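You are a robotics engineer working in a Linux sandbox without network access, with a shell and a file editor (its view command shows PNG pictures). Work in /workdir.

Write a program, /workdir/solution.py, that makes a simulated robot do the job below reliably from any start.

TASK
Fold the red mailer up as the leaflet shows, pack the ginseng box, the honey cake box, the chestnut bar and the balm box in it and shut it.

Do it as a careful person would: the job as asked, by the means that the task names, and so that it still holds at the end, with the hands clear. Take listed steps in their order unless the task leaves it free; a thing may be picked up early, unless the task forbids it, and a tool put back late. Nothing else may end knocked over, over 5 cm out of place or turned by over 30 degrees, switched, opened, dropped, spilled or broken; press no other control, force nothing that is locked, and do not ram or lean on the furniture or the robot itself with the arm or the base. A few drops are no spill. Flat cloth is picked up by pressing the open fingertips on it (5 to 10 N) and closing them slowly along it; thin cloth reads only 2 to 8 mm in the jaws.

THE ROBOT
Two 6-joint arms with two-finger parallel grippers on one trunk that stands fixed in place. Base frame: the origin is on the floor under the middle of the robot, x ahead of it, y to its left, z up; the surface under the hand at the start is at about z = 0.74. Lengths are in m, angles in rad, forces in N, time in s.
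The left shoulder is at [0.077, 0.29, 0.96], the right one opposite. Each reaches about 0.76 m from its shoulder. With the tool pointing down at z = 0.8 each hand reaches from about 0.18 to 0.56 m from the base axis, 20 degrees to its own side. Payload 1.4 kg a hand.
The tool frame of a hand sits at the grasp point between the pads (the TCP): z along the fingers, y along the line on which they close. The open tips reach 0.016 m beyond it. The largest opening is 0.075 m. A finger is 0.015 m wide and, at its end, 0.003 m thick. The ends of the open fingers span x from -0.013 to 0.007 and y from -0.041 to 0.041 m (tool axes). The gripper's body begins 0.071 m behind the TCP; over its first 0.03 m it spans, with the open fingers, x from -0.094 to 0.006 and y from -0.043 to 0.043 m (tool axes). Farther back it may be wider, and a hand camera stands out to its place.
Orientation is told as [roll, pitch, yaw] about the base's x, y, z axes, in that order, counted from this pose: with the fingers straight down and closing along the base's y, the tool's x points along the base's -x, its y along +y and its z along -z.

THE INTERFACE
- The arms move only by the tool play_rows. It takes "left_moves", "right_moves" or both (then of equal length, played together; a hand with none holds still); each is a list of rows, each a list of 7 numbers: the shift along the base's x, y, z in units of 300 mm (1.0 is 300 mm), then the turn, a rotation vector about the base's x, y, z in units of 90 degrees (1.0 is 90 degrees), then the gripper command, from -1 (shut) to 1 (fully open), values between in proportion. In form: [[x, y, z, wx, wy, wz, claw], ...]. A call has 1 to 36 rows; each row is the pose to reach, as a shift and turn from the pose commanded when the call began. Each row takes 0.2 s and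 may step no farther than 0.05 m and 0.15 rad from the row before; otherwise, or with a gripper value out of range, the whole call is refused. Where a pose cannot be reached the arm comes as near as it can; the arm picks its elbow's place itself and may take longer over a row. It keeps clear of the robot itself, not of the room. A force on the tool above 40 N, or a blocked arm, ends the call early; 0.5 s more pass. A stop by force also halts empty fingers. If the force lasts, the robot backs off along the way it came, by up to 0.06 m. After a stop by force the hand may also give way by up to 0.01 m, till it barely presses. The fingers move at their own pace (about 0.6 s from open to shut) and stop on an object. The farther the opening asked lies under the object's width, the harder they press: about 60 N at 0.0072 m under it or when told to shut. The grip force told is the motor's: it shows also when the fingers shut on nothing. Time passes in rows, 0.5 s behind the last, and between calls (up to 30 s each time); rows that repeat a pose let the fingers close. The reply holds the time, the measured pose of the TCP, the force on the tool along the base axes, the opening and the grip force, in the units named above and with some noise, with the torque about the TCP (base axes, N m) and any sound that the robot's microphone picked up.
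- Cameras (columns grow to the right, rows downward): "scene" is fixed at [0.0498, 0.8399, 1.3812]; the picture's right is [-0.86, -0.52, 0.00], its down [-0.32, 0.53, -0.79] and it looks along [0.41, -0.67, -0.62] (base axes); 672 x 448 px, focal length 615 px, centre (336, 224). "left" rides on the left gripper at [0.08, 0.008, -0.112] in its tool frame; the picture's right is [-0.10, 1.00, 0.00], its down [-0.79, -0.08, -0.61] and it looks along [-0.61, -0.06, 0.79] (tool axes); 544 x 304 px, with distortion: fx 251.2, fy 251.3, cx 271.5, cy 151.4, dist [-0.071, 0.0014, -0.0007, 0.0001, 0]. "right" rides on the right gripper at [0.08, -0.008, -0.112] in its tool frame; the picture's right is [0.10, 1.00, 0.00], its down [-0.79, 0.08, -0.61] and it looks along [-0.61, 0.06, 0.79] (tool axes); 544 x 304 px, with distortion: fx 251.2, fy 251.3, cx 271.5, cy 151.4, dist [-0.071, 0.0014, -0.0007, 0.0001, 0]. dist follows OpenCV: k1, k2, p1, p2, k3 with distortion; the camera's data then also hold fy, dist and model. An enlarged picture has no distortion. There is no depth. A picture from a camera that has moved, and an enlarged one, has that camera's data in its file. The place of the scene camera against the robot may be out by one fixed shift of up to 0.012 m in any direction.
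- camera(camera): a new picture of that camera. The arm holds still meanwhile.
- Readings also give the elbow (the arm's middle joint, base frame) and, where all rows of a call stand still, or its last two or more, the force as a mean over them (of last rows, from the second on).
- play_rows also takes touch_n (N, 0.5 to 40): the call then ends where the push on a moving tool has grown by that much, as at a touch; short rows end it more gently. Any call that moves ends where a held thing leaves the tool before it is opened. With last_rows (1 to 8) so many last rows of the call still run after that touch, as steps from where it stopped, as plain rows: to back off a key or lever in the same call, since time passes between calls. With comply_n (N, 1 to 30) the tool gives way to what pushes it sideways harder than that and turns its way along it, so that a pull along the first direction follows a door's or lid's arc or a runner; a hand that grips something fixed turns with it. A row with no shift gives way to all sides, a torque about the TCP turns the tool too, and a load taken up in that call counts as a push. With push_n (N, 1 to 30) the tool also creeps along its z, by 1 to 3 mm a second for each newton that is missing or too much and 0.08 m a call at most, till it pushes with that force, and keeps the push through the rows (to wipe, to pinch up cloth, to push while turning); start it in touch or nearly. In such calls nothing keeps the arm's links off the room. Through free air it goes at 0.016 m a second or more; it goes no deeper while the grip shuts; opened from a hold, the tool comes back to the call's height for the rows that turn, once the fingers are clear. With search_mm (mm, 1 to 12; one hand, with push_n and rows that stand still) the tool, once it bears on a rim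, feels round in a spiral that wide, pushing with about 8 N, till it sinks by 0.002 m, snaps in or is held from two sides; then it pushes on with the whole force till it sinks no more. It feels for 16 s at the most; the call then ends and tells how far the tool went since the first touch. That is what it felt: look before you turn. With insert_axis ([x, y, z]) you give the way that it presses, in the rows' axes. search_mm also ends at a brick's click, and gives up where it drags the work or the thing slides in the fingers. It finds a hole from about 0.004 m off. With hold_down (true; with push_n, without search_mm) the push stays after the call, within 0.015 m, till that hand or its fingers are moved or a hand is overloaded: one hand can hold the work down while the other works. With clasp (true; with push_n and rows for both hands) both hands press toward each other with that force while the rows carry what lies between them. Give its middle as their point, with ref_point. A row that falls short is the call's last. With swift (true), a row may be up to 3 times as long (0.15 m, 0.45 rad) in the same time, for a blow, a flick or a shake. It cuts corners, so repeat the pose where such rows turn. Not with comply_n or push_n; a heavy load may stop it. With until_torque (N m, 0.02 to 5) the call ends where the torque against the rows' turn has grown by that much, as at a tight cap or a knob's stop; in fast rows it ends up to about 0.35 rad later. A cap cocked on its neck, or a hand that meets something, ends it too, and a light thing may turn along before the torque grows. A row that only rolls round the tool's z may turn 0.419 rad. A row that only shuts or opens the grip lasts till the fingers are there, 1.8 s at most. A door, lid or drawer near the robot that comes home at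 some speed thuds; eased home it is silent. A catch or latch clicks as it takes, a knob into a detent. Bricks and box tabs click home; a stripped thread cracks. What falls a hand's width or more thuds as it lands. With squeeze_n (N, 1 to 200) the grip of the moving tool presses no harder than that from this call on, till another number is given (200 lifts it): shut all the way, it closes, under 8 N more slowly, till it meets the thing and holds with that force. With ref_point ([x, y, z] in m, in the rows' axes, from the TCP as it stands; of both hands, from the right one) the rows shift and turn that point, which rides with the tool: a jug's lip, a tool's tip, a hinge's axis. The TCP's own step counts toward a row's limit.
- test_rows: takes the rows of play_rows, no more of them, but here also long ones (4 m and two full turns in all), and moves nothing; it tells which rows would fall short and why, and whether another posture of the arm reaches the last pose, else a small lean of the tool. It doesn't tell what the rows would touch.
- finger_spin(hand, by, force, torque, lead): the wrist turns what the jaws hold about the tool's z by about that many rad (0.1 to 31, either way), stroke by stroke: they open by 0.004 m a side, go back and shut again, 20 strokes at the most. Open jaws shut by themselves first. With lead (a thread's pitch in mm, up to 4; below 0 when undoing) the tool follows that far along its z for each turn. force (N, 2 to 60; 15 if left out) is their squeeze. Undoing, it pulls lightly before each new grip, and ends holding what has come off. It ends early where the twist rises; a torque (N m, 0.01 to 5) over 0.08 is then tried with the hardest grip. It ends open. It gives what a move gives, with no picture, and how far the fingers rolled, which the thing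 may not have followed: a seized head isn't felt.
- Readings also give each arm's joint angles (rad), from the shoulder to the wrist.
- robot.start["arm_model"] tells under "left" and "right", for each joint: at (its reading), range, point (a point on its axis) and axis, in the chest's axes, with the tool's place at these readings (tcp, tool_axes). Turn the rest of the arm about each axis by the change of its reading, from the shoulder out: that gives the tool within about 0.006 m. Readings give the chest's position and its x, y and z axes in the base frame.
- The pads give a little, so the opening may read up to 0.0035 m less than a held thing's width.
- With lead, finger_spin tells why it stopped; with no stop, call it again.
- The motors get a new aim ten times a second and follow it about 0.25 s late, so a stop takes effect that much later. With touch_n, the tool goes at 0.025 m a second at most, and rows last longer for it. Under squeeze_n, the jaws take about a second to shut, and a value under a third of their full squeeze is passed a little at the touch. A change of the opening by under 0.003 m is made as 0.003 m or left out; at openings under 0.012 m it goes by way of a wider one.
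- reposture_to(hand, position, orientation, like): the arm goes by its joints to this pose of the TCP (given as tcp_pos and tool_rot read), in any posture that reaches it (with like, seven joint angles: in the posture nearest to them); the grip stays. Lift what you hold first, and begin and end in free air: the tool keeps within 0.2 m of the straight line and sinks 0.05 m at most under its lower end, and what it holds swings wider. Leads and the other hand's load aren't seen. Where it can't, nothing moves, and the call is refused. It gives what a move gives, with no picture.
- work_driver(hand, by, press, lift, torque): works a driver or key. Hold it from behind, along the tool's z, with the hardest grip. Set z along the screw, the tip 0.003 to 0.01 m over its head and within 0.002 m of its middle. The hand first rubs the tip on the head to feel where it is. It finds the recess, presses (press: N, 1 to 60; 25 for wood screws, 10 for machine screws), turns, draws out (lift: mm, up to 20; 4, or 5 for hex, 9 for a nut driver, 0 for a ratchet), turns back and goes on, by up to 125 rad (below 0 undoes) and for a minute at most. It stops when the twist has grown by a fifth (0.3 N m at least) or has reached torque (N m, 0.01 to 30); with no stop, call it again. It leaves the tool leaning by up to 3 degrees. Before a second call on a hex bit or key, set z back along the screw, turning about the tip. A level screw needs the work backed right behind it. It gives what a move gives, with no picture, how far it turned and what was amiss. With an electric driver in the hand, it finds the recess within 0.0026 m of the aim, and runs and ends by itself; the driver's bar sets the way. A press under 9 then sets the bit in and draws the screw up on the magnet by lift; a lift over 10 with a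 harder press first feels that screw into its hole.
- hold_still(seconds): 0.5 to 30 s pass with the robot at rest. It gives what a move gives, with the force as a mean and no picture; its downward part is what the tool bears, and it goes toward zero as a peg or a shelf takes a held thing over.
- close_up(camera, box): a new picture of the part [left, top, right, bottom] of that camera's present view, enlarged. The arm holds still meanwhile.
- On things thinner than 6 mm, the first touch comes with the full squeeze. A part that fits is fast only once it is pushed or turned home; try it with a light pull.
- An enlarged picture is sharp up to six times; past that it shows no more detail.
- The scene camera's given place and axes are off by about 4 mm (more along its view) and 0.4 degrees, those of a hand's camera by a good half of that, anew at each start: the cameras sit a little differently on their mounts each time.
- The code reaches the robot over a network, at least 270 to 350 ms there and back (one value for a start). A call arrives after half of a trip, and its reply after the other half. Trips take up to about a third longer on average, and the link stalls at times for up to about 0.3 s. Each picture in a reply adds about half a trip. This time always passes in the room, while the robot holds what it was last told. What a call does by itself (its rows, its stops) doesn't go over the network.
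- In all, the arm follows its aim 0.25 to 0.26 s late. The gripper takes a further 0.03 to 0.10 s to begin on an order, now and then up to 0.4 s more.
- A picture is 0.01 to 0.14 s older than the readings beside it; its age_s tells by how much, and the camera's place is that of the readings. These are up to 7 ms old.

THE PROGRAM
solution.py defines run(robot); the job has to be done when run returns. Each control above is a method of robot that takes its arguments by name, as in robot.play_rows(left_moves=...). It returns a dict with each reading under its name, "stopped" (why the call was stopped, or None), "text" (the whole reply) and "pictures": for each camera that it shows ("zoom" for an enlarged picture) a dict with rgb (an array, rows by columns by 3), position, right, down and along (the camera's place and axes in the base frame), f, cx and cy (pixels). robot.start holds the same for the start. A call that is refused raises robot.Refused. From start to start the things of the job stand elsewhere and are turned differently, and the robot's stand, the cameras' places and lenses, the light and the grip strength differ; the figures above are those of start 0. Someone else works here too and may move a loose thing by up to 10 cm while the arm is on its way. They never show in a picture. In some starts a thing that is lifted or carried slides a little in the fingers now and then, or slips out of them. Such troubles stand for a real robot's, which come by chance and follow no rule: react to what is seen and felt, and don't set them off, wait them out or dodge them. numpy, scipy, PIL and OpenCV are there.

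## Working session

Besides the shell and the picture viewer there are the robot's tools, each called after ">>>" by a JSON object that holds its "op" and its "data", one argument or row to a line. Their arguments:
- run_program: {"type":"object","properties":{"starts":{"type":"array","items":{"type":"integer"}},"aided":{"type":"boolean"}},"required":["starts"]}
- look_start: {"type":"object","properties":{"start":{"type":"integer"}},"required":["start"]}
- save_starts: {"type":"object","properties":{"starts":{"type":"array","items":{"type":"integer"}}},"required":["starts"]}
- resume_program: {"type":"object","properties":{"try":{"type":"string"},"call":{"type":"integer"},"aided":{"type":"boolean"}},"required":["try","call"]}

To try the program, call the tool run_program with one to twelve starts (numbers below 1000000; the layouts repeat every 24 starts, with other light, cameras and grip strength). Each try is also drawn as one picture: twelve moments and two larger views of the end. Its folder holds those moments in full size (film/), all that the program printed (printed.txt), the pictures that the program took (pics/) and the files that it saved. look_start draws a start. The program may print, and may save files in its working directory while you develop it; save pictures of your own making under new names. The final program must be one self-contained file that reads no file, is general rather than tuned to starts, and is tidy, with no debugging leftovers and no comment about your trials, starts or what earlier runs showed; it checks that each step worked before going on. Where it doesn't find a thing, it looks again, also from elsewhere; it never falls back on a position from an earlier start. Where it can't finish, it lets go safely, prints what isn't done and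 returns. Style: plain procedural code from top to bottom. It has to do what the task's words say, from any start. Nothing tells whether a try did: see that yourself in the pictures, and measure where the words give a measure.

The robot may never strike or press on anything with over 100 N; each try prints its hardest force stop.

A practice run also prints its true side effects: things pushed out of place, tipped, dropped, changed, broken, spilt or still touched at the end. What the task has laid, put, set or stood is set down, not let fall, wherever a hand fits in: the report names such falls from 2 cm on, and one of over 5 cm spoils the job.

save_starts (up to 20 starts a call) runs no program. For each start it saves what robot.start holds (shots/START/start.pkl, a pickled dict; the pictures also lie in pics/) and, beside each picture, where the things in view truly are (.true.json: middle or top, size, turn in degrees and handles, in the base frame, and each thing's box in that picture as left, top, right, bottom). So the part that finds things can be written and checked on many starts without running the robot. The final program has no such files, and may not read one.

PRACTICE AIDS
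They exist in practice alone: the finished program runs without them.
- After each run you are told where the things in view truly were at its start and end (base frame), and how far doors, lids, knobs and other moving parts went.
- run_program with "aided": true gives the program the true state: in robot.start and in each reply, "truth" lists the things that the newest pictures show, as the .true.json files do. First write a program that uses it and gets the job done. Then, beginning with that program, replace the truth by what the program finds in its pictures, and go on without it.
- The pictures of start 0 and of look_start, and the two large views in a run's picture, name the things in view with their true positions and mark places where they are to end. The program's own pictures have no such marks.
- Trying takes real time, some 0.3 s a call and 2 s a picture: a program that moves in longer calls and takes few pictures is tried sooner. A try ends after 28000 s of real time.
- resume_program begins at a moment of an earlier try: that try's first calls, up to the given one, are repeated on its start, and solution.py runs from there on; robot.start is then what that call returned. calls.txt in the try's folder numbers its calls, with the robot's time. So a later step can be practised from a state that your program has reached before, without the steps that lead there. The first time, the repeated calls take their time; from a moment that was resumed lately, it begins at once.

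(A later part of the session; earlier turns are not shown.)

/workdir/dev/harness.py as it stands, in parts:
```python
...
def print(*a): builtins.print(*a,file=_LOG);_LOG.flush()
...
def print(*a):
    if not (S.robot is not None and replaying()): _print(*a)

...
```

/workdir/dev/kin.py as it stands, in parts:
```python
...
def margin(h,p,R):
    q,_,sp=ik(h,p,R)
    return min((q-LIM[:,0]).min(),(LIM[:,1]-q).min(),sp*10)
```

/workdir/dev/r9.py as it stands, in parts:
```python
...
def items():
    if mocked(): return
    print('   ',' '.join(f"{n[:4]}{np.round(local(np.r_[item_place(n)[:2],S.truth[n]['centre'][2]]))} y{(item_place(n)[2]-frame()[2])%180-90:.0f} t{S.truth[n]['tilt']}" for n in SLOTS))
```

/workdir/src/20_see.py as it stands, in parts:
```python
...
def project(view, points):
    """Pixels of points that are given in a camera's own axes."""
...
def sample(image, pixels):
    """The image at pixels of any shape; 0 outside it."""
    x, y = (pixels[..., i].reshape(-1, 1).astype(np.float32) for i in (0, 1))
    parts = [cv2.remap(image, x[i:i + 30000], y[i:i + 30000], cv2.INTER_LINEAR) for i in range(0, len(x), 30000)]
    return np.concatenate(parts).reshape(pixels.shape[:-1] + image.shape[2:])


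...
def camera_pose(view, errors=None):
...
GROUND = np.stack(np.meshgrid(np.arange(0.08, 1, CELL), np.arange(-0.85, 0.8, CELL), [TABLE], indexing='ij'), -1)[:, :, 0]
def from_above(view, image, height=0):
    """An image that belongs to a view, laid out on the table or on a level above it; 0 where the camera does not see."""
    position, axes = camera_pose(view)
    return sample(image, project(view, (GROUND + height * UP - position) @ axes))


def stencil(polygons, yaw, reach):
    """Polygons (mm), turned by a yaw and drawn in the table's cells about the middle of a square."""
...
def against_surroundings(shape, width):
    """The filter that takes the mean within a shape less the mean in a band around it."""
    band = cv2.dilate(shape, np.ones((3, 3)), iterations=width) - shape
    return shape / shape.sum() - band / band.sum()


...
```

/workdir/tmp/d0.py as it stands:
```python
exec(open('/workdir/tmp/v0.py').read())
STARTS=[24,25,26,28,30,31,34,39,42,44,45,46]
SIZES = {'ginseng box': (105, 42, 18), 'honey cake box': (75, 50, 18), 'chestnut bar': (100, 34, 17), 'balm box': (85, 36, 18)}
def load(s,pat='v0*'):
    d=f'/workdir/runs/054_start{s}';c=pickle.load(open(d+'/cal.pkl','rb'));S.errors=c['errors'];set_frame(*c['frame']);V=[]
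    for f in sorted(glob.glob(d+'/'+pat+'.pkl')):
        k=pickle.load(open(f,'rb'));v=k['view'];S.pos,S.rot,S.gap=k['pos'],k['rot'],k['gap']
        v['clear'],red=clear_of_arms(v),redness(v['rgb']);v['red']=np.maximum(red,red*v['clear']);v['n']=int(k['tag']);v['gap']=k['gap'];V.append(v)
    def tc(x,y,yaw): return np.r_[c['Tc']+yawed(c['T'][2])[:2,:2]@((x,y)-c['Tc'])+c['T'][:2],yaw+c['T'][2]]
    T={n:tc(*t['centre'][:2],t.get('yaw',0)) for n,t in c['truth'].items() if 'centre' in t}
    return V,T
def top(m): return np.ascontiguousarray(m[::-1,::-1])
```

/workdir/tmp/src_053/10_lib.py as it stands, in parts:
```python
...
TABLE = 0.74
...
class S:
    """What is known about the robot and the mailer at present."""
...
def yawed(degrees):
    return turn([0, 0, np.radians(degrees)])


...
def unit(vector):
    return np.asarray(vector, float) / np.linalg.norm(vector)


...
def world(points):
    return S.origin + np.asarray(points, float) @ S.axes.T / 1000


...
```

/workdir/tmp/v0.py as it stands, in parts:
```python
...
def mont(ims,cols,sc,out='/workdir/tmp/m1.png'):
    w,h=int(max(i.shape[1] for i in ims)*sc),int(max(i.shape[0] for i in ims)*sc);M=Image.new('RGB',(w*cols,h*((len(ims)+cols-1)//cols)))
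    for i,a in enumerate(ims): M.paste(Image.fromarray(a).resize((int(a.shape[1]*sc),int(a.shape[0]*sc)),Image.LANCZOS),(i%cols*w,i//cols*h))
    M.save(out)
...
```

View /workdir/tmp/m1.png

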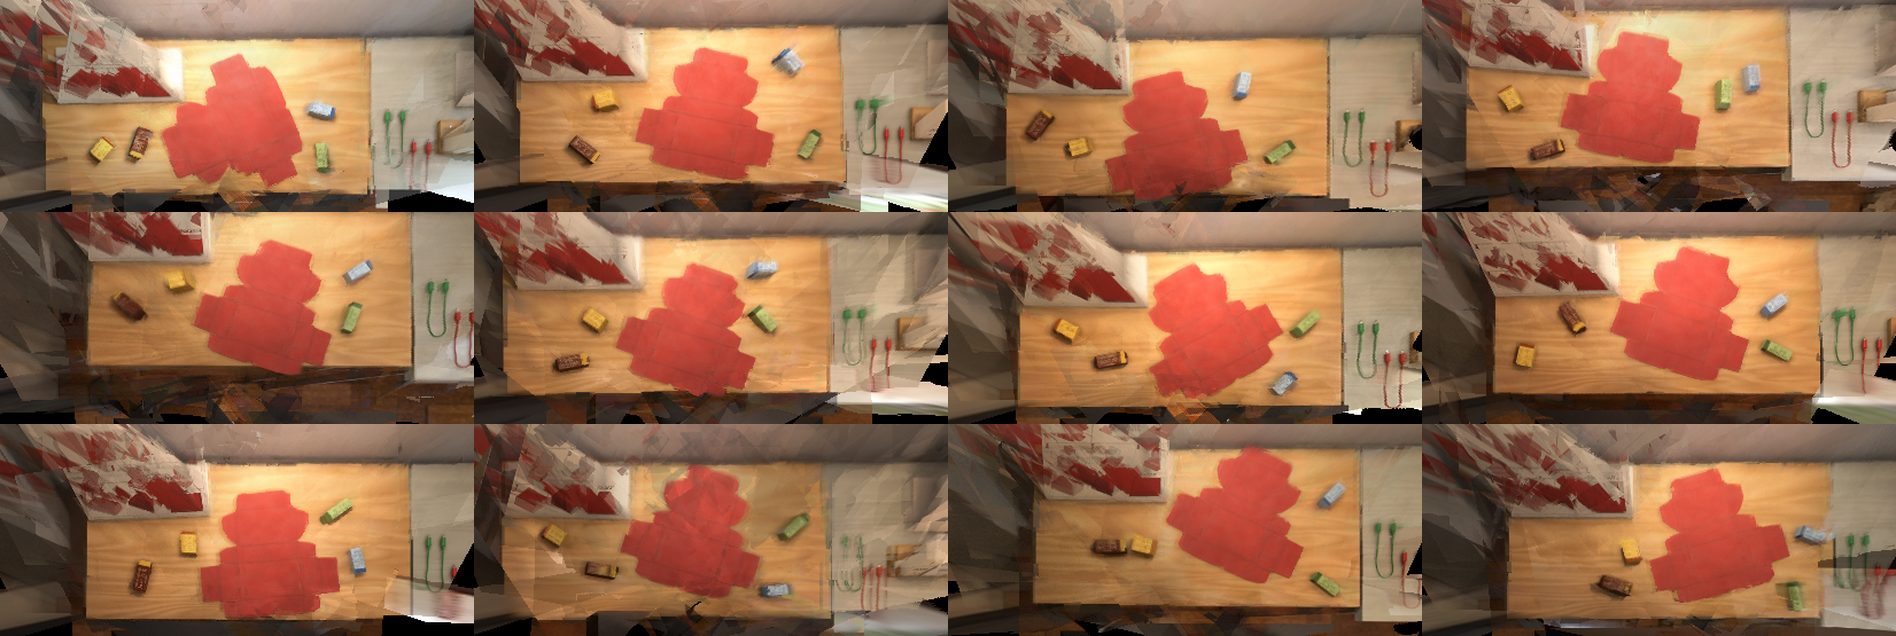

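```bash
cd /workdir && cat > tmp/d4.py <<'E'
exec(open('/workdir/tmp/d0.py').read())
import warnings;warnings.simplefilter('ignore')
def feats(rgb):
    r,g,b=np.moveaxis(np.log(cv2.GaussianBlur(rgb.astype(np.float32),(0,0),.7)+4),-1,0);return np.stack([g-r,b-g,g],-1)
R={n:[] for n in list(SIZES)+['wood','grey','easel','floor','wall']}
for s in STARTS:
    V,T=load(s);L=[];W=[]
    for v in V:
        if v['n']>33: continue
        ok=from_above(v,v['clear'],.015)>.99;c=from_above(v,feats(v['rgb']),.015)
        d=np.linalg.norm(GROUND[...,:2]-world((0,60,0))[:2],axis=-1)
        w=ok&(d<.4)&(np.abs(c[...,0]+.32)<.18)&(np.abs(c[...,1]+.55)<.3)&(c[...,2]>4.2)
        if w.sum()<200: print('few',s,v['n']);continue
        m=np.median(c[w],0);W.append(np.r_[{'left':0,'right':1,'scene':2}[v['camera']],m]);c-=m;c[~ok]=np.nan;L.append(c)
    W=np.array(W);print(s,*[W[W[:,0]==i,1:].mean(0) for i in range(3)],W[W[:,0]==0,1:].std(0))
    m=np.nanmedian(L,0)
    def at_(x,y,yaw,l,w):
        q=(GROUND[...,:2]-(x,y))@yawed(yaw)[:2,:2]*1000;k=(np.abs(q)<(l/2,w/2)).all(-1);return np.nanmedian(m[k],0)
    for n,z in SIZES.items(): R[n].append(at_(*T[n],z[0]-6,z[1]-6))
    x,y,_=T['mailer leaflet'];R['easel'].append(at_(x-.068,y-.1,0,12,150));R['wall'].append(at_(x+.2,y-.5,0,30,150));R['grey'].append(at_(x-.0,y-.217-.75,0,100,30));R['floor'].append(at_(x-.48,y-.5,0,30,500));R['wood'].append(at_(x-.38,y+.1,0,30,100))
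for n,r in R.items(): print(n,np.nanmean(r,0),np.nanmin(r,0),np.nanmax(r,0))
E
python3 tmp/d4.py; grep -h "tie\|survey" runs/054_start4[46]/log.txt | cut -c1-250
```

```text
24 [-0.24 -0.39  5.16] [-0.29 -0.44  5.15] [-0.23 -0.37  5.05] [0.03 0.05 0.17]
25 [-0.29 -0.42  5.2 ] [-0.35 -0.49  5.09] [-0.34 -0.44  5.05] [0.02 0.03 0.05]
26 [-0.3  -0.43  5.15] [-0.29 -0.49  5.08] [-0.35 -0.51  5.13] [0.02 0.04 0.08]
28 [-0.3  -0.4   5.12] [-0.34 -0.47  5.  ] [-0.31 -0.43  5.19] [0.03 0.04 0.09]
30 [-0.29 -0.42  5.17] [-0.3  -0.45  5.01] [-0.3  -0.44  5.1 ] [0.03 0.04 0.07]
survey [223, 234, 144, 144, 81, 92, 61, 156, 151, 64, 241, 235, 180, 172, 165, 166, 174, 178, 202, 205, 156, 152]
tie [ 0.3  3.2 -0.3] [-0.3  0.2 -0.4 -4.6 -0.9  6.1] [ 0.   0.2 -0.1 -0.5 -0.9  0.5]
survey #32   |M[0. 0. 1.] 0
survey [130, 208, 78, 189, 29, 205, 124, 142, 270, 242, 150, 181, 133, 171, 238, 135, 271, 126, 212, 132, 98, 131]
tie [ 1.8 -0.2  0.1] [-0.1  0.8  0.  -1.4  0.6 -1.9] [ 0.2  0.2 -0.  -1.8 -0.6 -0.4]
survey #32   |M[0. 0. 1.] 0Traceback (most recent call last):
  File "/workdir/tmp/d4.py", line 20, in <module>
    x,y,_=T['mailer leaflet'];R['easel'].append(at_(x-.068,y-.1,0,12,150));R['wall'].append(at_(x+.2,y-.5,0,30,150));R['grey'].append(at_(x-.0,y-.217-.75,0,100,30));R['floor'].append(at_(x-.48,y-.5,0,30,500));R['wood'].append(at_(x-.38,y+.1,0,30,100))
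          ~^^^^^^^^^^^^^^^^^^
KeyError: 'mailer leaflet'
```

```bash
cd /workdir && sed -i "s/    return V,T/    if 'mailer leaflet' not in T:\n        t=truth(s-24).get('mailer leaflet') or truth(s-24,'left').get('mailer leaflet');T['mailer leaflet']=tc(*t['centre'][:2],t['yaw']) if t else np.array([.6,.35,-90])\n    return V,T/" tmp/d0.py && python3 tmp/d4.py
```

```text
24 [-0.24 -0.39  5.16] [-0.29 -0.44  5.15] [-0.23 -0.37  5.05] [0.03 0.05 0.17]
25 [-0.29 -0.42  5.2 ] [-0.35 -0.49  5.09] [-0.34 -0.44  5.05] [0.02 0.03 0.05]
26 [-0.3  -0.43  5.15] [-0.29 -0.49  5.08] [-0.35 -0.51  5.13] [0.02 0.04 0.08]
28 [-0.3  -0.4   5.12] [-0.34 -0.47  5.  ] [-0.31 -0.43  5.19] [0.03 0.04 0.09]
30 [-0.29 -0.42  5.17] [-0.3  -0.45  5.01] [-0.3  -0.44  5.1 ] [0.03 0.04 0.07]
31 [-0.3  -0.44  5.18] [-0.33 -0.47  5.03] [-0.3  -0.38  5.19] [0.02 0.03 0.07]
34 [-0.29 -0.47  5.22] [-0.34 -0.51  5.07] [-0.3  -0.45  5.13] [0.03 0.03 0.05]
39 [-0.31 -0.45  5.17] [-0.35 -0.5   5.05] [-0.37 -0.49  5.02] [0.02 0.03 0.06]
42 [-0.28 -0.42  5.2 ] [-0.35 -0.5   5.02] [-0.33 -0.46  5.15] [0.02 0.03 0.07]
44 [-0.31 -0.45  4.76] [-0.34 -0.48  4.96] [-0.32 -0.4   5.06] [0.01 0.02 0.06]
45 [-0.27 -0.44  5.02] [-0.39 -0.56  4.87] [-0.33 -0.5   5.02] [0.02 0.03 0.12]
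46 [-0.3  -0.43  5.13] [-0.33 -0.53  4.96] [-0.32 -0.44  4.95] [0.02 0.03 0.08]
ginseng box [-0.17  0.06 -0.76] [-0.26  0.02 -1.06] [-0.06  0.12 -0.41]
honey cake box [ 0.02 -0.36  0.02] [-0.03 -0.47 -0.16] [ 0.05 -0.29  0.14]
chestnut bar [ 0.33 -0.04  0.05] [ 0.3  -0.06 -0.04] [ 0.35 -0.01  0.15]
balm box [0.33 0.46 0.12] [0.29 0.43 0.01] [0.37 0.5  0.23]
wood [-0.05 -0.04 -0.48] [-0.1  -0.11 -1.72] [ 0.06  0.2  -0.27]
grey [ 0.18  0.26 -0.04] [ 0.01  0.02 -0.14] [0.22 0.31 0.02]
easel [-0.71  0.2  -1.26] [-0.83 -0.02 -1.43] [-0.03  0.23 -0.15]
floor [ 0.    0.14 -1.22] [-0.22 -0.14 -1.43] [ 0.15  0.36 -0.96]
wall [ 0.09  0.28 -0.08] [ 0.06  0.08 -0.16] [0.14 0.36 0.24]
```

```bash
cd /workdir && cat > src/25_items.py <<'E'


# ---------------------------------------------------------------- seeing the table and the things on it

SIZES = {'ginseng box': (105, 42, 18), 'honey cake box': (75, 50, 18), 'chestnut bar': (100, 34, 17), 'balm box': (85, 36, 18)}
# Colours as logarithms of green / red, blue / green and green, less those of the table's wood.
TINTS = {'ginseng box': (-0.17, 0.06, -0.8), 'honey cake box': (0.02, -0.36, 0), 'chestnut bar': (0.33, -0.04, 0.05),
         'balm box': (0.33, 0.46, 0.1), 'wood': (0, 0, 0), 'shaded wood': (-0.02, -0.04, -0.4), 'card': (-0.65, 0.2, -0.6),
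         'grey': (0.16, 0.26, -0.1), 'dark': (0.1, 0.2, -1.3)}


def tints(view):
    r, g, b = np.moveaxis(np.log(cv2.GaussianBlur(view['rgb'].astype(np.float32), (0, 0), 0.7) + 4), -1, 0)
    tint = np.stack([g - r, b - g, g], -1) - np.float32((-0.32, -0.46, 5))
    wood = (np.abs(tint) < (0.14, 0.2, 0.8)).all(-1) & (view['clear'] > 0)
    return tint - np.median(tint[wood], 0) if wood.sum() > 500 else tint


def table_map(views, height=0.014):
    """For each colour, the cells of the table at which most pictures show it."""
    layers = np.ma.masked_all((len(views), *GROUND.shape))
    for layer, view in zip(layers, views):
        seen = from_above(view, view['clear'], height) > 0.99
        layer[seen] = from_above(view, tints(view), height)[seen]
    tint = np.ma.median(layers, 0)
    distances = np.stack([(((tint.data - colour) / (0.09, 0.12, 0.3)) ** 2).sum(-1) for colour in TINTS.values()])
    shares = np.exp((distances.min(0) - distances) / 2)
    return dict(zip(TINTS, (shares / shares.sum(0) * ~np.ma.getmaskarray(tint)[..., 0]).astype(np.float32)))


def best_run(values):
    """The slice of a row that has the greatest sum."""
    sums = np.cumsum(np.append(0, values))
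    end = (sums - np.minimum.accumulate(sums)).argmax()
    return slice(sums[:end + 1].argmin(), end)


def find_table(views):
    """Finds the table's edges and the corner of the easel that stands at its far left."""
    shares, xs, ys = table_map(views, 0), GROUND[:, 0, 0], GROUND[0, :, 1]
    wood = shares['wood'] + shares['shaded wood'] - shares['grey'] - shares['dark']
    deep = best_run((wood + shares['card'] / 2)[:, np.abs(ys + 0.2) < 0.22].mean(1))
    wide = best_run((wood + shares['card'] / 2)[deep.start + 5:deep.start + 60].mean(0))
    beyond = -wood[deep, wide] - shares['card'][deep, wide] / 3
    sums = beyond[::-1, ::-1].cumsum(0).cumsum(1)[::-1, ::-1]
    row, column = np.unravel_index(sums.argmax(), sums.shape)
    S.table = xs[deep][0], xs[deep][-1], ys[wide][0], ys[wide][-1]
    S.easel = xs[deep][row], ys[wide][column]


def on_table(points, margin=0):
    """Which points lie on the free part of the table, by a margin."""
    (x, y), (near, far, right, left) = np.moveaxis(points[..., :2], -1, 0), S.table
    return ((x > near + margin) & (x < far - margin) & (y > right + margin) & (y < left - margin)
            & (np.hypot((S.easel[0] - x).clip(0), (S.easel[1] - y).clip(0)) > margin))


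def rectangle(length, width):
    return np.array([(1, 1), (-1, 1), (-1, -1), (1, -1)]) * (length / 2, width / 2)


def spot_item(name, shares):
    """Where on the table an item fits best, and how well (1 at best)."""
    best, free = (0, None), on_table(GROUND, 0.005)
    for yaw in range(0, 180, 5):
        pattern = against_surroundings(stencil([rectangle(*np.subtract(SIZES[name][:2], 4))], yaw, 20), 4)
        match = cv2.filter2D(shares[name], -1, pattern, borderType=cv2.BORDER_CONSTANT) * free
        if match.max() > best[0]:
            best = match.max(), np.array([*GROUND.reshape(-1, 3)[match.argmax(), :2], yaw])
    return best


def fit_item(name, view, place):
    """Moves an item's edges onto the steps of colour in a picture; gives the weakest of its top edges, and the place."""
    (length, width, height), (eye, axes), tint = SIZES[name], camera_pose(view), tints(view) * np.float32((2, 2, 1))
    corners, edges = rectangle(length, width) / 1000, []
    for start, end in zip(corners, np.roll(corners, -1, 0)):
        outward = unit(np.append(start + end, 0))
        facing = (eye - (*place[:2], 0)) @ yawed(place[2]) @ outward - np.linalg.norm(start + end) / 2 > 0.2 * (eye[2] - TABLE)
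        edges += [np.linspace((*start, z), (*end, z), 18)[1:-1] + outward * [[[-0.0017]], [[0.0017]]] for z in (height / 1000, 0)[:1 + facing]]
    edges, best = np.array(edges), (0, 0, place)
    for reach, swing in ((0.012, 12), (0.002, 2)):
        shifts = np.stack(np.meshgrid(*[np.linspace(-reach, reach, 17)] * 2, [TABLE]), -1).reshape(-1, 3) + (*best[2][:2], 0)
        for yaw in best[2][2] + np.linspace(-swing, swing, 13):
            colours = sample(tint, project(view, (edges @ yawed(yaw).T + shifts[:, None, None, None] - eye) @ axes))
            steps = np.linalg.norm((colours[:, :, 1] - colours[:, :, 0]).mean(2), axis=-1)
            score = np.sqrt(steps).sum(1)
            if score.max() > best[0]:
                best = score.max(), steps[score.argmax(), edges[:, 0, 0, 2] > 0].min(), np.array([*shifts[score.argmax(), :2], yaw])
    return best[1:]
E
sed -i "s/^SIZES = .*//" tmp/d0.py; sed -i "/^SIZES = /d" src/40_pack.py
cat > tmp/d5.py <<'E'
exec(open('/workdir/tmp/d0.py').read())
EDGE={0:.204,1:.234,2:.18,3:.225,4:.279,5:.228,6:.339,7:.216,8:.189,9:.231,10:.237,11:.186,12:.18,13:.234,14:.222,15:.237,16:.255,17:.276,18:.177,19:.216,20:.198,21:.225,22:.213,23:.177}
np.set_printoptions(precision=0,suppress=True)
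def err(p,t):
    e=(p[:2]-t[:2])@yawed(t[2])[:2,:2]*1000;return np.r_[e,(p[2]-t[2]+90)%180-90]
ims=[]
for s in STARTS:
    V,T=load(s);t0=time.time();W=[v for v in V if v['n']<33];find_table(W);sh=table_map(W);e=T['mailer leaflet']
    c=e[:2]+yawed(e[2])[:2,:2]@(.2175,-.078)
    print(s,'table',np.array(S.table)*1e3,'edge err %.0f'%((S.table[0]-EDGE[s-24])*1e3),'easel err',(S.easel-c)*1e3,'%.1fs'%(time.time()-t0),end=' ')
    for n,v in zip(('ginseng box','chestnut bar','honey cake box','balm box'),V[-4:]):
        q,p=spot_item(n,sh);print(n[:2],'%.2f'%q,err(p,T[n]),end=' ')
    print();print('      close',end=' ')
    for n,v in zip(('ginseng box','chestnut bar','honey cake box','balm box'),V[-4:]):
        q,p=spot_item(n,table_map([v]));w,f=fit_item(n,v,p);print(n[:2],'%.2f'%q,err(p,T[n]),'%.2f'%w,err(f,T[n]),end=' | ')
        im=v['rgb'].copy();eye,A=camera_pose(v);P=np.c_[rectangle(*SIZES[n][:2])/1000,[.018]*4]@yawed(f[2]).T+(*f[:2],TABLE);px=project(v,(P-eye)@A)
        c=px.mean(0).astype(int);im=cv2.resize(cv2.getRectSubPix(im,(100,140),(float(c[0]),float(c[1]))),None,fx=1.5,fy=1.5)
        for a in (px-c+(50,70))*1.5: cv2.circle(im,a.round().astype(int).tolist(),2,(255,0,255),-1)
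        ims.append(im)
    print()
mont(ims,12,1)
E
python3 tmp/d5.py
```

```text
24 table [ 176.  648. -494.  650.] edge err -28 easel err [ -17. -104.] 7.7s gi 0.45 [ 357. -205.  -50.] ch 0.90 [-5.  1.  2.] ho 0.78 [ 5. -3. -0.] ba 0.85 [-0. -6.  1.] 
      close gi 0.33 [-11.   8.  -0.] 0.18 [2. 3. 0.] | ch 0.90 [-1.  0. -3.] 0.39 [-2. -0. -1.] | ho 0.83 [ 5. -3. -5.] 0.47 [-1. -4. -0.] | ba 0.89 [1. 3. 1.] 0.47 [-0.  1. -1.] | 
25 table [ 220.  696. -494.  650.] edge err -14 easel err [ -13. -157.] 7.3s gi 0.54 [ 1. 12. -1.] ch 0.88 [-0. -0.  0.] ho 0.68 [ 4. -4. 16.] ba 0.77 [-3. 10. -2.] 
      close gi 0.32 [ 10.   9. -11.] 0.59 [1. 2. 1.] | ch 0.92 [-2.  3.  0.] 0.63 [-3.  1. -0.] | ho 0.29 [ -9.  -9. -34.] 0.10 [-12.  -4. -20.] | ba 0.90 [-8.  4. -2.] 0.68 [-5.  4.  0.] | 
26 table [ 176.  744. -542.  606.] edge err -4 easel err [-10.   8.] 6.0s gi 0.63 [13.  4. -4.] ch 0.88 [-2.  1.  1.] ho 0.79 [ 3. -1. -0.] ba 0.83 [ 3. -3.  2.] 
      close gi 0.51 [11. -7. -4.] 0.54 [15. -3. -1.] | ch 0.95 [-2.  1.  1.] 0.72 [-1.  1. -0.] | ho 0.88 [ 7. -2.  5.] 0.50 [ 2. -2.  0.] | ba 0.92 [ 7. -2. -3.] 0.66 [ 4. -1. -0.] | 
28 table [ 272.  744. -498.  654.] edge err -7 easel err [ 11. -52.] 6.0s gi 0.58 [22.  2. -9.] ch 0.64 [-1. -4. -8.] ho 0.80 [4. 3. 6.] ba 0.73 [-1. -7.  4.] 
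      close gi 0.50 [13.  1. -4.] 0.27 [14. -3. -1.] | ch 0.82 [ 3. -0.  2.] 0.44 [ 1. -1. -0.] | ho 0.87 [-4. -2.  1.] 0.34 [-7. -3.  0.] | ba 0.87 [-1. -7. -1.] 0.66 [ 0. -6. -0.] | 
30 table [ 168.  880. -650.  406.] edge err -171 easel err [ 178. -246.] 6.0s gi 0.70 [16. -0. -0.] ch 0.83 [ 0.  2. -0.] ho 0.59 [ 12.   4. -68.] ba 0.88 [-7. -0.  5.] 
      close gi 0.39 [ 4. -5. -0.] 0.49 [-4.  2. -1.] | ch 0.93 [-5.  4. -0.] 0.55 [-2.  4. -1.] | ho 0.13 [ 22.  10. -33.] 0.04 [  9.   1. -19.] | ba 0.90 [-13.  -2.  -5.] 0.56 [-6. -2.  0.] | 
31 table [ 232.  796. -450.  698.] edge err 16 easel err [-8.  8.] 6.1s gi 0.58 [20.  4. -7.] ch 0.88 [ 3.  5. -3.] ho 0.81 [ 8. -1. -1.] ba 0.78 [6. 7. 2.] 
      close gi 0.54 [16.  1. -2.] 0.50 [ 2. -1. -0.] | ch 0.71 [6. 2. 2.] 0.37 [ 1.  1. -0.] | ho 0.79 [-6. -1. -1.] 0.44 [-3.  1. -1.] | ba 0.92 [ 2.  3. -3.] 0.55 [3. 1. 0.] | 
34 table [ 176.  656. -590.  558.] edge err -61 easel err [-8.  7.] 7.1s gi 0.51 [21.  7. -0.] ch 0.88 [ 5. -0. -2.] ho 0.82 [ 1. -0. -1.] ba 0.92 [-3. -0.  3.] 
      close gi 0.53 [16.  4. -5.] 0.36 [14.  1. -0.] | ch 0.92 [ 8. -3. -2.] 0.41 [ 5. -2. -0.] | ho 0.81 [-3. -2. -6.] 0.29 [-2. -3.  0.] | ba 0.92 [-3. -0.  3.] 0.94 [-3.  1.  0.] | 
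39 table [ 208.  724. -594.  554.] edge err -29 easel err [ -14. -131.] 6.9s gi 0.55 [27.  7. -9.] ch 0.91 [-2. -0.  3.] ho 0.81 [-0. -7. -3.] ba 0.90 [ 3. -3. -2.] 
      close gi 0.42 [12. 12. -4.] 0.70 [ 5.  1. -1.] | ch 0.93 [ 4. -2.  3.] 0.58 [ 3.  0. -0.] | ho 0.90 [-0. -7.  7.] 0.46 [-4. -7. -1.] | ba 0.92 [ 3. -3. -2.] 0.72 [ 3. -2. -0.] | 
42 table [ 176.  644. -638.  502.] edge err -1 easel err [-24.  12.] 8.0s gi 0.57 [17. -1.  9.] ch 0.88 [ 3.  2. -0.] ho 0.81 [ 3. -3.  2.] ba 0.94 [ 1. -3. -2.] 
      close gi 0.47 [14. -6. -6.] 0.54 [ 2. -2.  1.] | ch 0.93 [ 6.  5. -0.] 0.45 [3. 4. 1.] | ho 0.47 [  8. -11.  22.] 0.20 [11. -1.  8.] | ba 0.95 [ 1. -3. -2.] 0.62 [ 2. -3. -0.] | 
44 table [ 176.  744. -438.  706.] edge err -22 easel err [-6.  5.] 5.1s gi 0.38 [ 12.  20. -20.] ch 0.87 [-1.  1. -2.] ho 0.76 [ 8. -3. -3.] ba 0.87 [ 2.  1. -2.] 
      close gi 0.49 [14.  8.  0.] 0.39 [ 2.  3. -0.] | ch 0.91 [-1.  1. -2.] 0.64 [-2.  0. -0.] | ho 0.89 [-7. -3. -3.] 0.38 [-5. -2. -0.] | ba 0.92 [ 2.  1. -2.] 0.79 [3. 0. 0.] | 
45 table [ 164.  792. -646.  502.] edge err -61 easel err [-12.   8.] 6.2s gi 0.62 [ 19.  13. -11.] ch 0.91 [ 1.  5. -2.] ho 0.77 [ 7.  8. -1.] ba 0.90 [2. 2. 1.] 
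      close gi 0.54 [15.  5. -1.] 0.45 [2. 3. 0.] | ch 0.94 [ 1.  5. -2.] 0.61 [2. 4. 0.] | ho 0.84 [4. 4. 9.] 0.40 [-0.  3.  0.] | ba 0.91 [10.  5.  1.] 0.41 [8. 3. 1.] | 
46 table [ 176.  744. -642.  502.] edge err -37 easel err [-11.   8.] 6.1s gi 0.59 [14.  7. -5.] ch 0.84 [ 2.  3. -0.] ho 0.65 [10.  6.  5.] ba 0.82 [-1.  4.  2.] 
      close gi 0.45 [ 8.  1. -0.] 0.35 [ 1.  0. -0.] | ch 0.89 [ 2.  3. -0.] 0.55 [ 0.  2. -0.] | ho 0.38 [-2.  9.  5.] 0.28 [2. 2. 0.] | ba 0.92 [1. 1. 2.] 0.45 [ 0.  1. -0.] | 
```

View /workdir/tmp/m1.png

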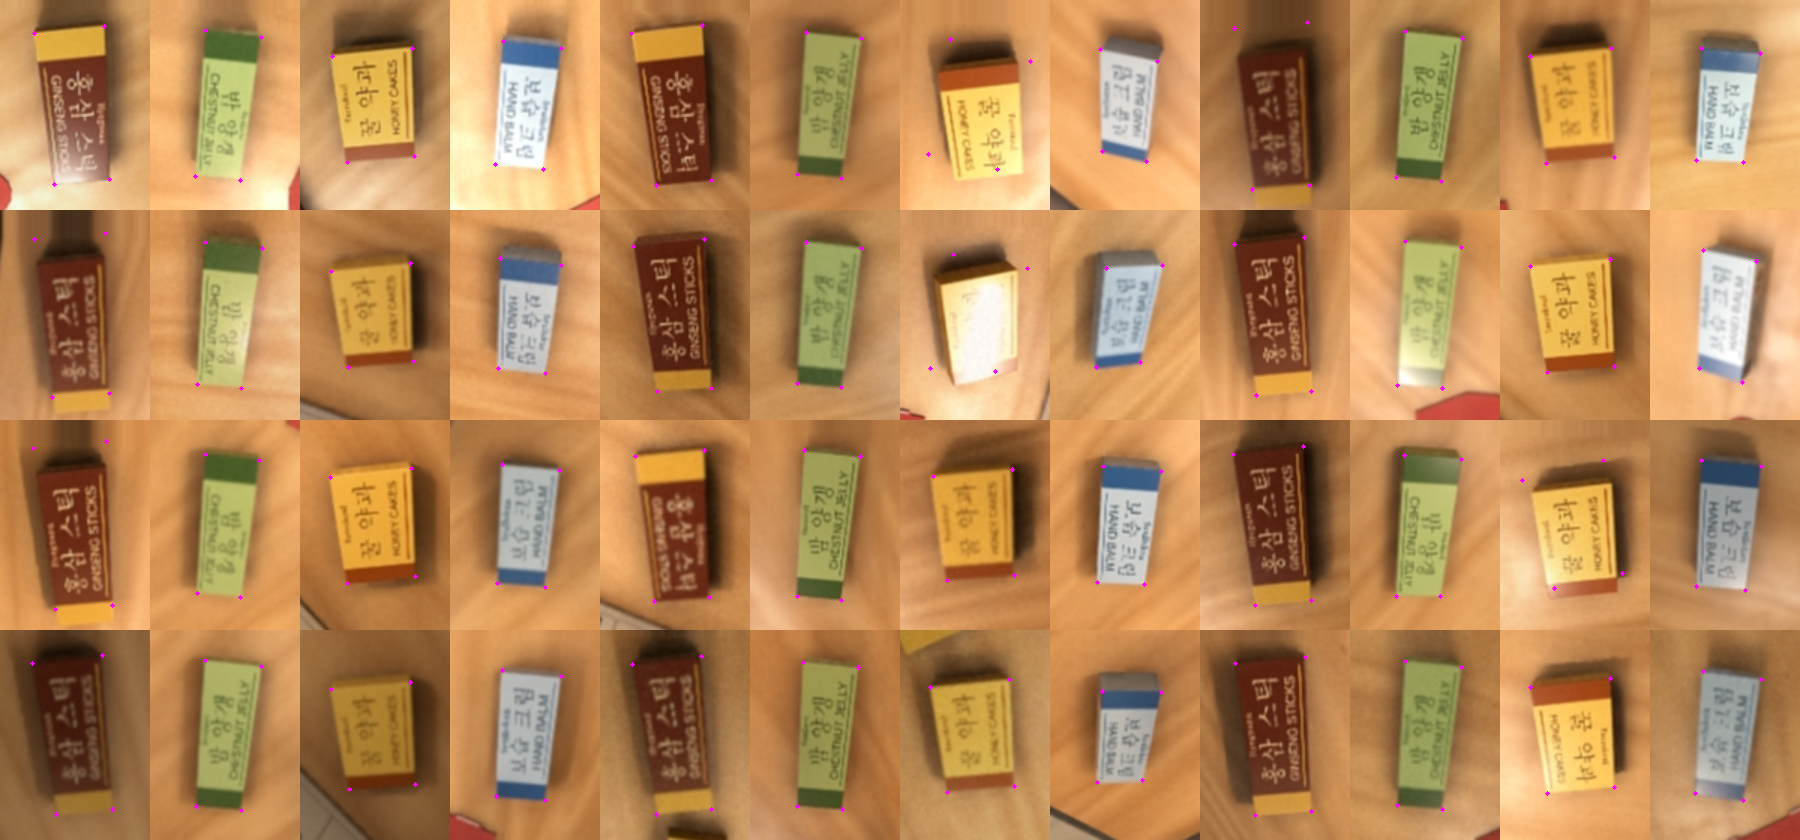

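```bash
cd /workdir && python3 - <<'E'
p='src/25_items.py';s=open(p).read()
a=s.index("# Colours as log");b=s.index("def tints")
s=s[:a]+'''BAND = 0.2        # the share of each that is printed in another colour, at one end
# Colours as logarithms of green / red, blue / green and green, less those of the table's wood.
TINTS = [('ginseng box', -0.2, 0.06, -0.85), ('ginseng box', -0.42, 0.12, -1.25), ('honey cake box', 0.02, -0.36, 0),
         ('chestnut bar', 0.33, -0.04, 0.05), ('balm box', 0.33, 0.46, 0.1), ('wood', 0, 0, 0), ('wood', -0.02, -0.04, -0.35),
         ('wood', 0.12, 0.08, 0.35), ('card', -0.65, 0.2, -0.6), ('other', 0.16, 0.26, -0.1), ('other', 0, 0.14, -1.15)]


'''+s[b:]
a=s.index("def table_map");b=s.index("def best_run")
s=s[:a]+'''def table_map(views, height=0.014):
    """For each kind of thing, the cells of the table at which most pictures show its colour."""
    seen = np.stack([from_above(view, view['clear'], height) > 0.99 for view in views])
    layers = np.sort(np.where(seen[..., None], [from_above(view, tints(view), height) for view in views], 9), 0)
    middle = np.take_along_axis(layers, seen.sum(0)[None, :, :, None] // 2, 0)[0]
    distances = np.stack([(((cv2.blur(middle, (2, 2)) - tint) / (0.09, 0.12, 0.3)) ** 2).sum(-1) for _, *tint in TINTS])
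    weights, shares = np.exp((distances.min(0) - distances) / 2), {}
    for (name, *_), share in zip(TINTS, weights / weights.sum(0) * (middle[..., 0] < 9)):
        shares[name] = shares.get(name, 0) + share.astype(np.float32)
    return shares


'''+s[b:]
open(p,'w').write(s)
E
cat > tmp/d6.py <<'E'
exec(open('/workdir/tmp/d0.py').read())
ims=[]
for s in STARTS:
    V,T=load(s);W=[v for v in V if v['n']<33];sh=table_map(W,0)
    C={'wood':(200,150,80),'card':(255,0,0),'other':(60,60,120),'ginseng box':(255,0,255),'honey cake box':(255,255,0),'chestnut bar':(0,255,0),'balm box':(0,255,255)}
    ims.append(top(sum(sh[n][...,None]*c for n,c in C.items()).astype(np.uint8))[25:])
mont(ims,4,1)
E
python3 tmp/d6.py
```

```text
(no output)
```

View /workdir/tmp/m1.png

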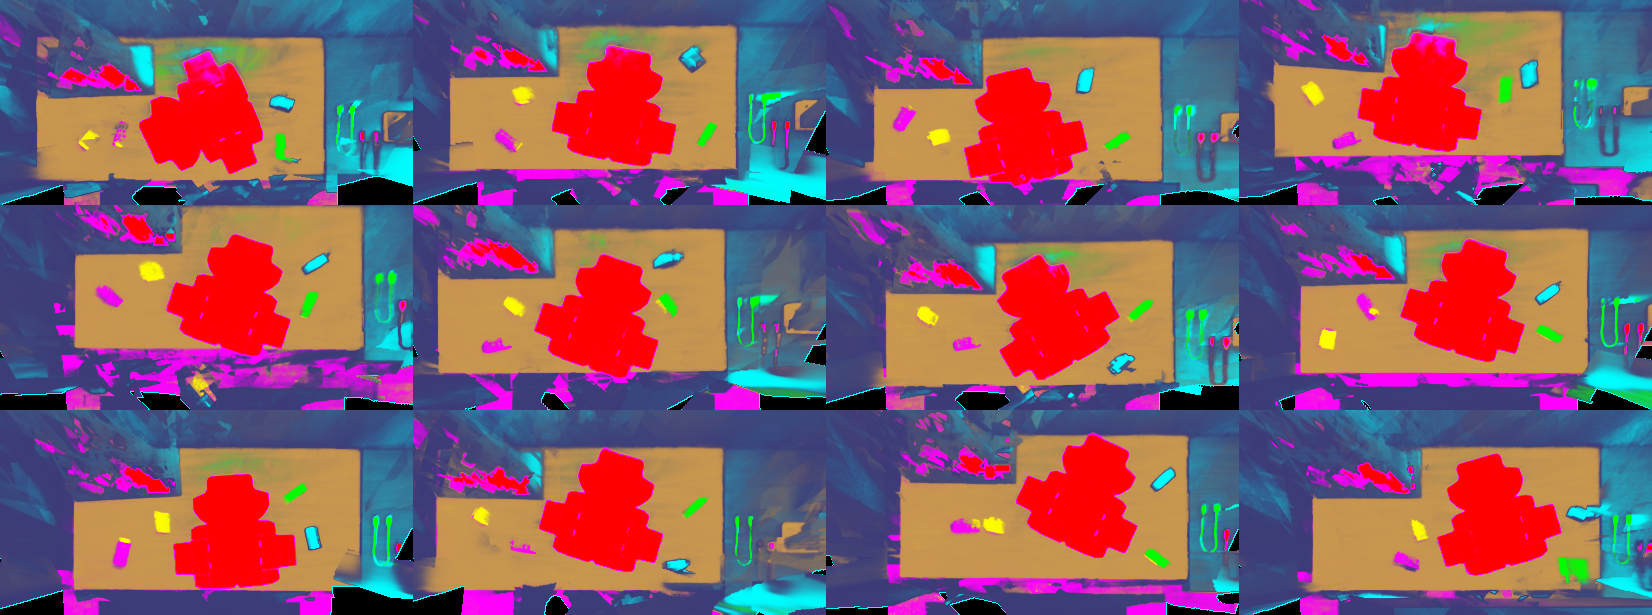

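```bash
cd /workdir && python3 - <<'E'
p='src/25_items.py';s=open(p).read()
a=s.index("    wood = shares['wood'] + sh");b=s.index("    sums = beyond")
s=s[:a]+'''    wood = shares['wood'] + shares['card'] / 2 - shares['other'] - shares['ginseng box'] - shares['balm box']
    deep = best_run(wood[:, np.abs(ys + 0.2) < 0.22].mean(1) - 0.2)
    wide = best_run(wood[deep.start + 5:deep.start + 70].mean(0) - 0.1)
    beyond = 0.5 - (shares['wood'] + shares['card'] * 0.7 + shares['chestnut bar'])[deep, wide]
'''+s[b:]
a=s.index("def spot_item")
s=s[:a]+'''def spot_item(name, shares):
    """Where on the table the main colour of an item fits best, and how well (1 at best)."""
    best, free, (length, width, _) = (0, None), on_table(GROUND, 0.01), SIZES[name]
    for yaw in range(0, 180, 6):
        pattern = against_surroundings(stencil([rectangle(length * (1 - BAND), width - 4)], yaw, 20), 4)
        match = cv2.filter2D(shares[name], -1, pattern, borderType=cv2.BORDER_CONSTANT) * free
        if match.max() > best[0]:
            best = match.max(), np.array([*GROUND.reshape(-1, 3)[match.argmax(), :2], yaw])
    return best


def fit_item(name, view, place):
    """Moves an item's edges onto the steps of colour in a picture; gives the step at the weakest edge of its top, and its place."""
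    (length, width, height), (eye, axes) = np.divide(SIZES[name], 1000), camera_pose(view)
    tint, corners = np.dstack([tints(view) * np.float32((2, 2, 1)), view['clear']]), rectangle(length, width)

    def edge(start, end, z):
        across = unit((end[1] - start[1], start[0] - end[0], 0))
        return np.linspace((*start, z), (*end, z), 14)[1:-1] + across * [[[-0.0017]], [[0.0017]]]

    def search(place, reach, swing):
        sides, toward = list(zip(corners, np.roll(corners, -1, 0))), ((eye - (*place[:2], 0)) @ yawed(place[2]))[:2]
        edges = np.array([edge(*side, height) for side in sides + [corners[[0, 3]] - (BAND * length, 0)]]
                         + [edge(a, b, 0) for a, b in sides if (toward - a) @ unit(a + b) > 0.2 * (eye[2] - TABLE)])
        shifts = np.stack(np.meshgrid(*[np.linspace(-reach, reach, 19)] * 2, [TABLE]), -1).reshape(-1, 3) + (*place[:2], 0)
        fits = []
        for yaw in place[2] + np.linspace(-swing, swing, 11):
            colours = sample(tint, project(view, (edges @ yawed(yaw).T + shifts[:, None, None, None] - eye) @ axes))
            steps = np.linalg.norm(((colours[:, :, 1] - colours[:, :, 0]) * (colours[..., 3:].min(2) > 0.99)).mean(2), axis=-1)
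            best = np.sqrt(steps).sum(1).argmax()
            fits.append((np.sqrt(steps[best]).sum(), steps[best, :4].min(), (*shifts[best, :2], yaw)))
        return max(fits)

    rough = max(search(place + (0, 0, flip), 0.018, 15) for flip in (0, 180))
    _, weakest, place = search(rough[2], 0.003, 3)
    return weakest, np.array(place)
'''
open(p,'w').write(s)
E
python3 tmp/d5.py
```

```text
24 table [ 180.  744. -494.  650.] edge err -24 easel err [-13.  20.] 4.4s gi 0.45 [ 355. -198.  -52.] ch 0.79 [-1.  0.  4.] ho 0.63 [ 5. -9. 10.] ba 0.80 [-4. -7.  4.] 
      close gi 0.45 [ 9. 11.  8.] 0.07 [-1.  3. -0.] | ch 0.82 [-9.  2. -2.] 0.13 [-5. -0. -1.] | ho 0.87 [ 8. -6. -2.] 0.49 [-1. -4. -0.] | ba 0.81 [ 2. -1. -2.] 0.04 [-4.  1. -1.] | 
25 table [ 224.  788. -490.  650.] edge err -10 easel err [-9. 15.] 3.6s gi 0.58 [13. 11. -3.] ch 0.82 [-3. -2.  0.] ho 0.63 [-11.  -1.  88.] ba 0.70 [-5.  7.  0.] 
      close gi 0.78 [12.  6. -3.] 0.67 [0. 1. 0.] | ch 0.86 [-3. -2.  0.] 0.65 [-3.  1. -0.] | ho 0.31 [-16.  -4. -56.] 0.07 [-16.  -5. -44.] | ba 0.86 [-14.   4.   0.] 0.67 [-5.  4.  0.] | 
26 table [ 184.  744. -542.  606.] edge err 4 easel err [-10.  12.] 3.5s gi 0.66 [10.  2. -6.] ch 0.79 [-8. -1.  2.] ho 0.73 [ 7. -2. -3.] ba 0.75 [ 2.  1. -0.] 
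      close gi 0.69 [  8. -10.  -6.] 0.42 [-2. -3.  0.] | ch 0.85 [ 1. -2.  2.] 0.72 [-1.  1. -0.] | ho 0.90 [10. -3. -3.] 0.50 [ 1. -2.  0.] | ba 0.85 [ 6.  2. -0.] 0.54 [ 3. -1. -0.] | 
28 table [ 280.  848. -494.  654.] edge err 1 easel err [11.  0.] 3.6s gi 0.52 [17. -0. -7.] ch 0.60 [-6.  7. 14.] ho 0.72 [ 2. -1.  1.] ba 0.62 [ 3. -7.  0.] 
      close gi 0.67 [12. -3. -1.] 0.38 [-0. -2. -1.] | ch 0.65 [-5. -1. -4.] 0.44 [ 1. -1. -0.] | ho 0.81 [-9. -4.  1.] 0.33 [-7. -2.  0.] | ba 0.81 [-1. -3.  0.] 0.57 [-0. -6. -0.] | 
30 table [ 324.  888. -646.  498.] edge err -15 easel err [182. -58.] 3.7s gi 0.63 [19.  2. -2.] ch 0.75 [-7. -1.  2.] ho 0.56 [15. -1. 89.] ba 0.81 [-9. -4. -0.] 
      close gi 0.79 [ 1. -2. -2.] 0.50 [-5.  2. -1.] | ch 0.82 [-12.   2.  -4.] 0.55 [-2.  4. -0.] | ho 0.13 [ 36.   2. -61.] 0.03 [ 14.  -4. -78.] | ba 0.81 [-15.  -5.  -0.] 0.53 [-6. -2. -0.] | 
31 table [ 236.  796. -446.  698.] edge err 20 easel err [-8. 16.] 3.0s gi 0.49 [16.  5. -6.] ch 0.78 [-9.  4. -1.] ho 0.72 [3. 0. 4.] ba 0.74 [14.  6. -3.] 
      close gi 0.75 [15. -3. -6.] 0.44 [ 1. -1. -0.] | ch 0.76 [11.  2. -1.] 0.36 [1. 1. 0.] | ho 0.73 [-12.  -0.   4.] 0.44 [-3.  1. -0.] | ba 0.80 [ 6.  7. -3.] 0.50 [ 3.  1. -0.] | 
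34 table [ 180.  744. -586.  558.] edge err -57 easel err [-4. 15.] 3.2s gi 0.49 [16.  4. -4.] ch 0.77 [-4.  2. -0.] ho 0.75 [ 1. -0. 11.] ba 0.85 [-6. -3. -0.] 
      close gi 0.75 [11.  1. -4.] 0.45 [-1.  1. -0.] | ch 0.85 [-1. -0. -0.] 0.42 [ 5. -2. -0.] | ho 0.68 [-12.  -3.  -1.] 0.15 [-5. -3.  1.] | ba 0.88 [-0. -3. -0.] 0.95 [-3.  1.  0.] | 
39 table [ 228.  792. -590.  550.] edge err -9 easel err [-14.  13.] 3.1s gi 0.63 [24.  9. -4.] ch 0.85 [-7.  2. -2.] ho 0.75 [-0. -7. -0.] ba 0.82 [-3.  2.  5.] 
      close gi 0.69 [20. 11. -4.] 0.70 [ 4.  1. -1.] | ch 0.86 [-7.  2. -2.] 0.59 [3. 0. 0.] | ho 0.85 [  1. -11.  -0.] 0.45 [-5. -7. -1.] | ba 0.85 [-3.  2.  5.] 0.74 [ 3. -2.  0.] | 
42 table [ 180.  740. -634.  502.] edge err 3 easel err [-20.  20.] 3.1s gi 0.70 [ 9. -3.  8.] ch 0.78 [0. 4. 1.] ho 0.76 [ 8. -7.  2.] ba 0.83 [ 6.  0. -0.] 
      close gi 0.75 [10. -7.  8.] 0.49 [ 0. -1.  1.] | ch 0.84 [-3.  6.  1.] 0.46 [3. 4. 1.] | ho 0.44 [ 16. -15.  44.] 0.13 [ 15. -10.  26.] | ba 0.82 [10. -1. -0.] 0.60 [ 2. -3.  0.] | 
44 table [ 204.  744. -434.  706.] edge err 6 easel err [-6. 13.] 5.1s gi 0.34 [ 21.  17. -20.] ch 0.77 [-9. -2.  0.] ho 0.71 [-7. -3. 80.] ba 0.77 [-10.   3.  -1.] 
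      close gi 0.70 [15.  4.  4.] 0.38 [ 1.  3. -0.] | ch 0.87 [-9. -2.  0.] 0.63 [-2.  0. -0.] | ho 0.77 [-12.  -2.   2.] 0.36 [-5. -1. -0.] | ba 0.84 [-6.  2. -1.] 0.77 [ 3.  0. -0.] | 
45 table [ 224.  792. -646.  502.] edge err -1 easel err [-8. 16.] 3.8s gi 0.62 [19.  9. -7.] ch 0.80 [-8.  4.  2.] ho 0.78 [12.  5.  2.] ba 0.83 [ 5.  5. -2.] 
      close gi 0.69 [11.  5. -1.] 0.45 [1. 3. 1.] | ch 0.85 [1. 5. 2.] 0.62 [ 2.  4. -0.] | ho 0.86 [9. 1. 2.] 0.41 [-1.  3. -0.] | ba 0.83 [ 8.  8. -2.] 0.31 [7. 3. 1.] | 
46 table [ 180.  744. -638.  502.] edge err -33 easel err [-7. 12.] 4.3s gi 0.55 [19.  5. -4.] ch 0.55 [-33. -11. -88.] ho 0.67 [11. 10.  9.] ba 0.69 [-10.   5.  -2.] 
      close gi 0.75 [11.  2. -4.] 0.35 [-0.  0. -1.] | ch 0.82 [-3. -0.  2.] 0.56 [ 0.  2. -1.] | ho 0.36 [-4. 18. 33.] 0.20 [-6.  9. 15.] | ba 0.82 [-4.  3. -2.] 0.50 [-0.  1. -0.] | 
```

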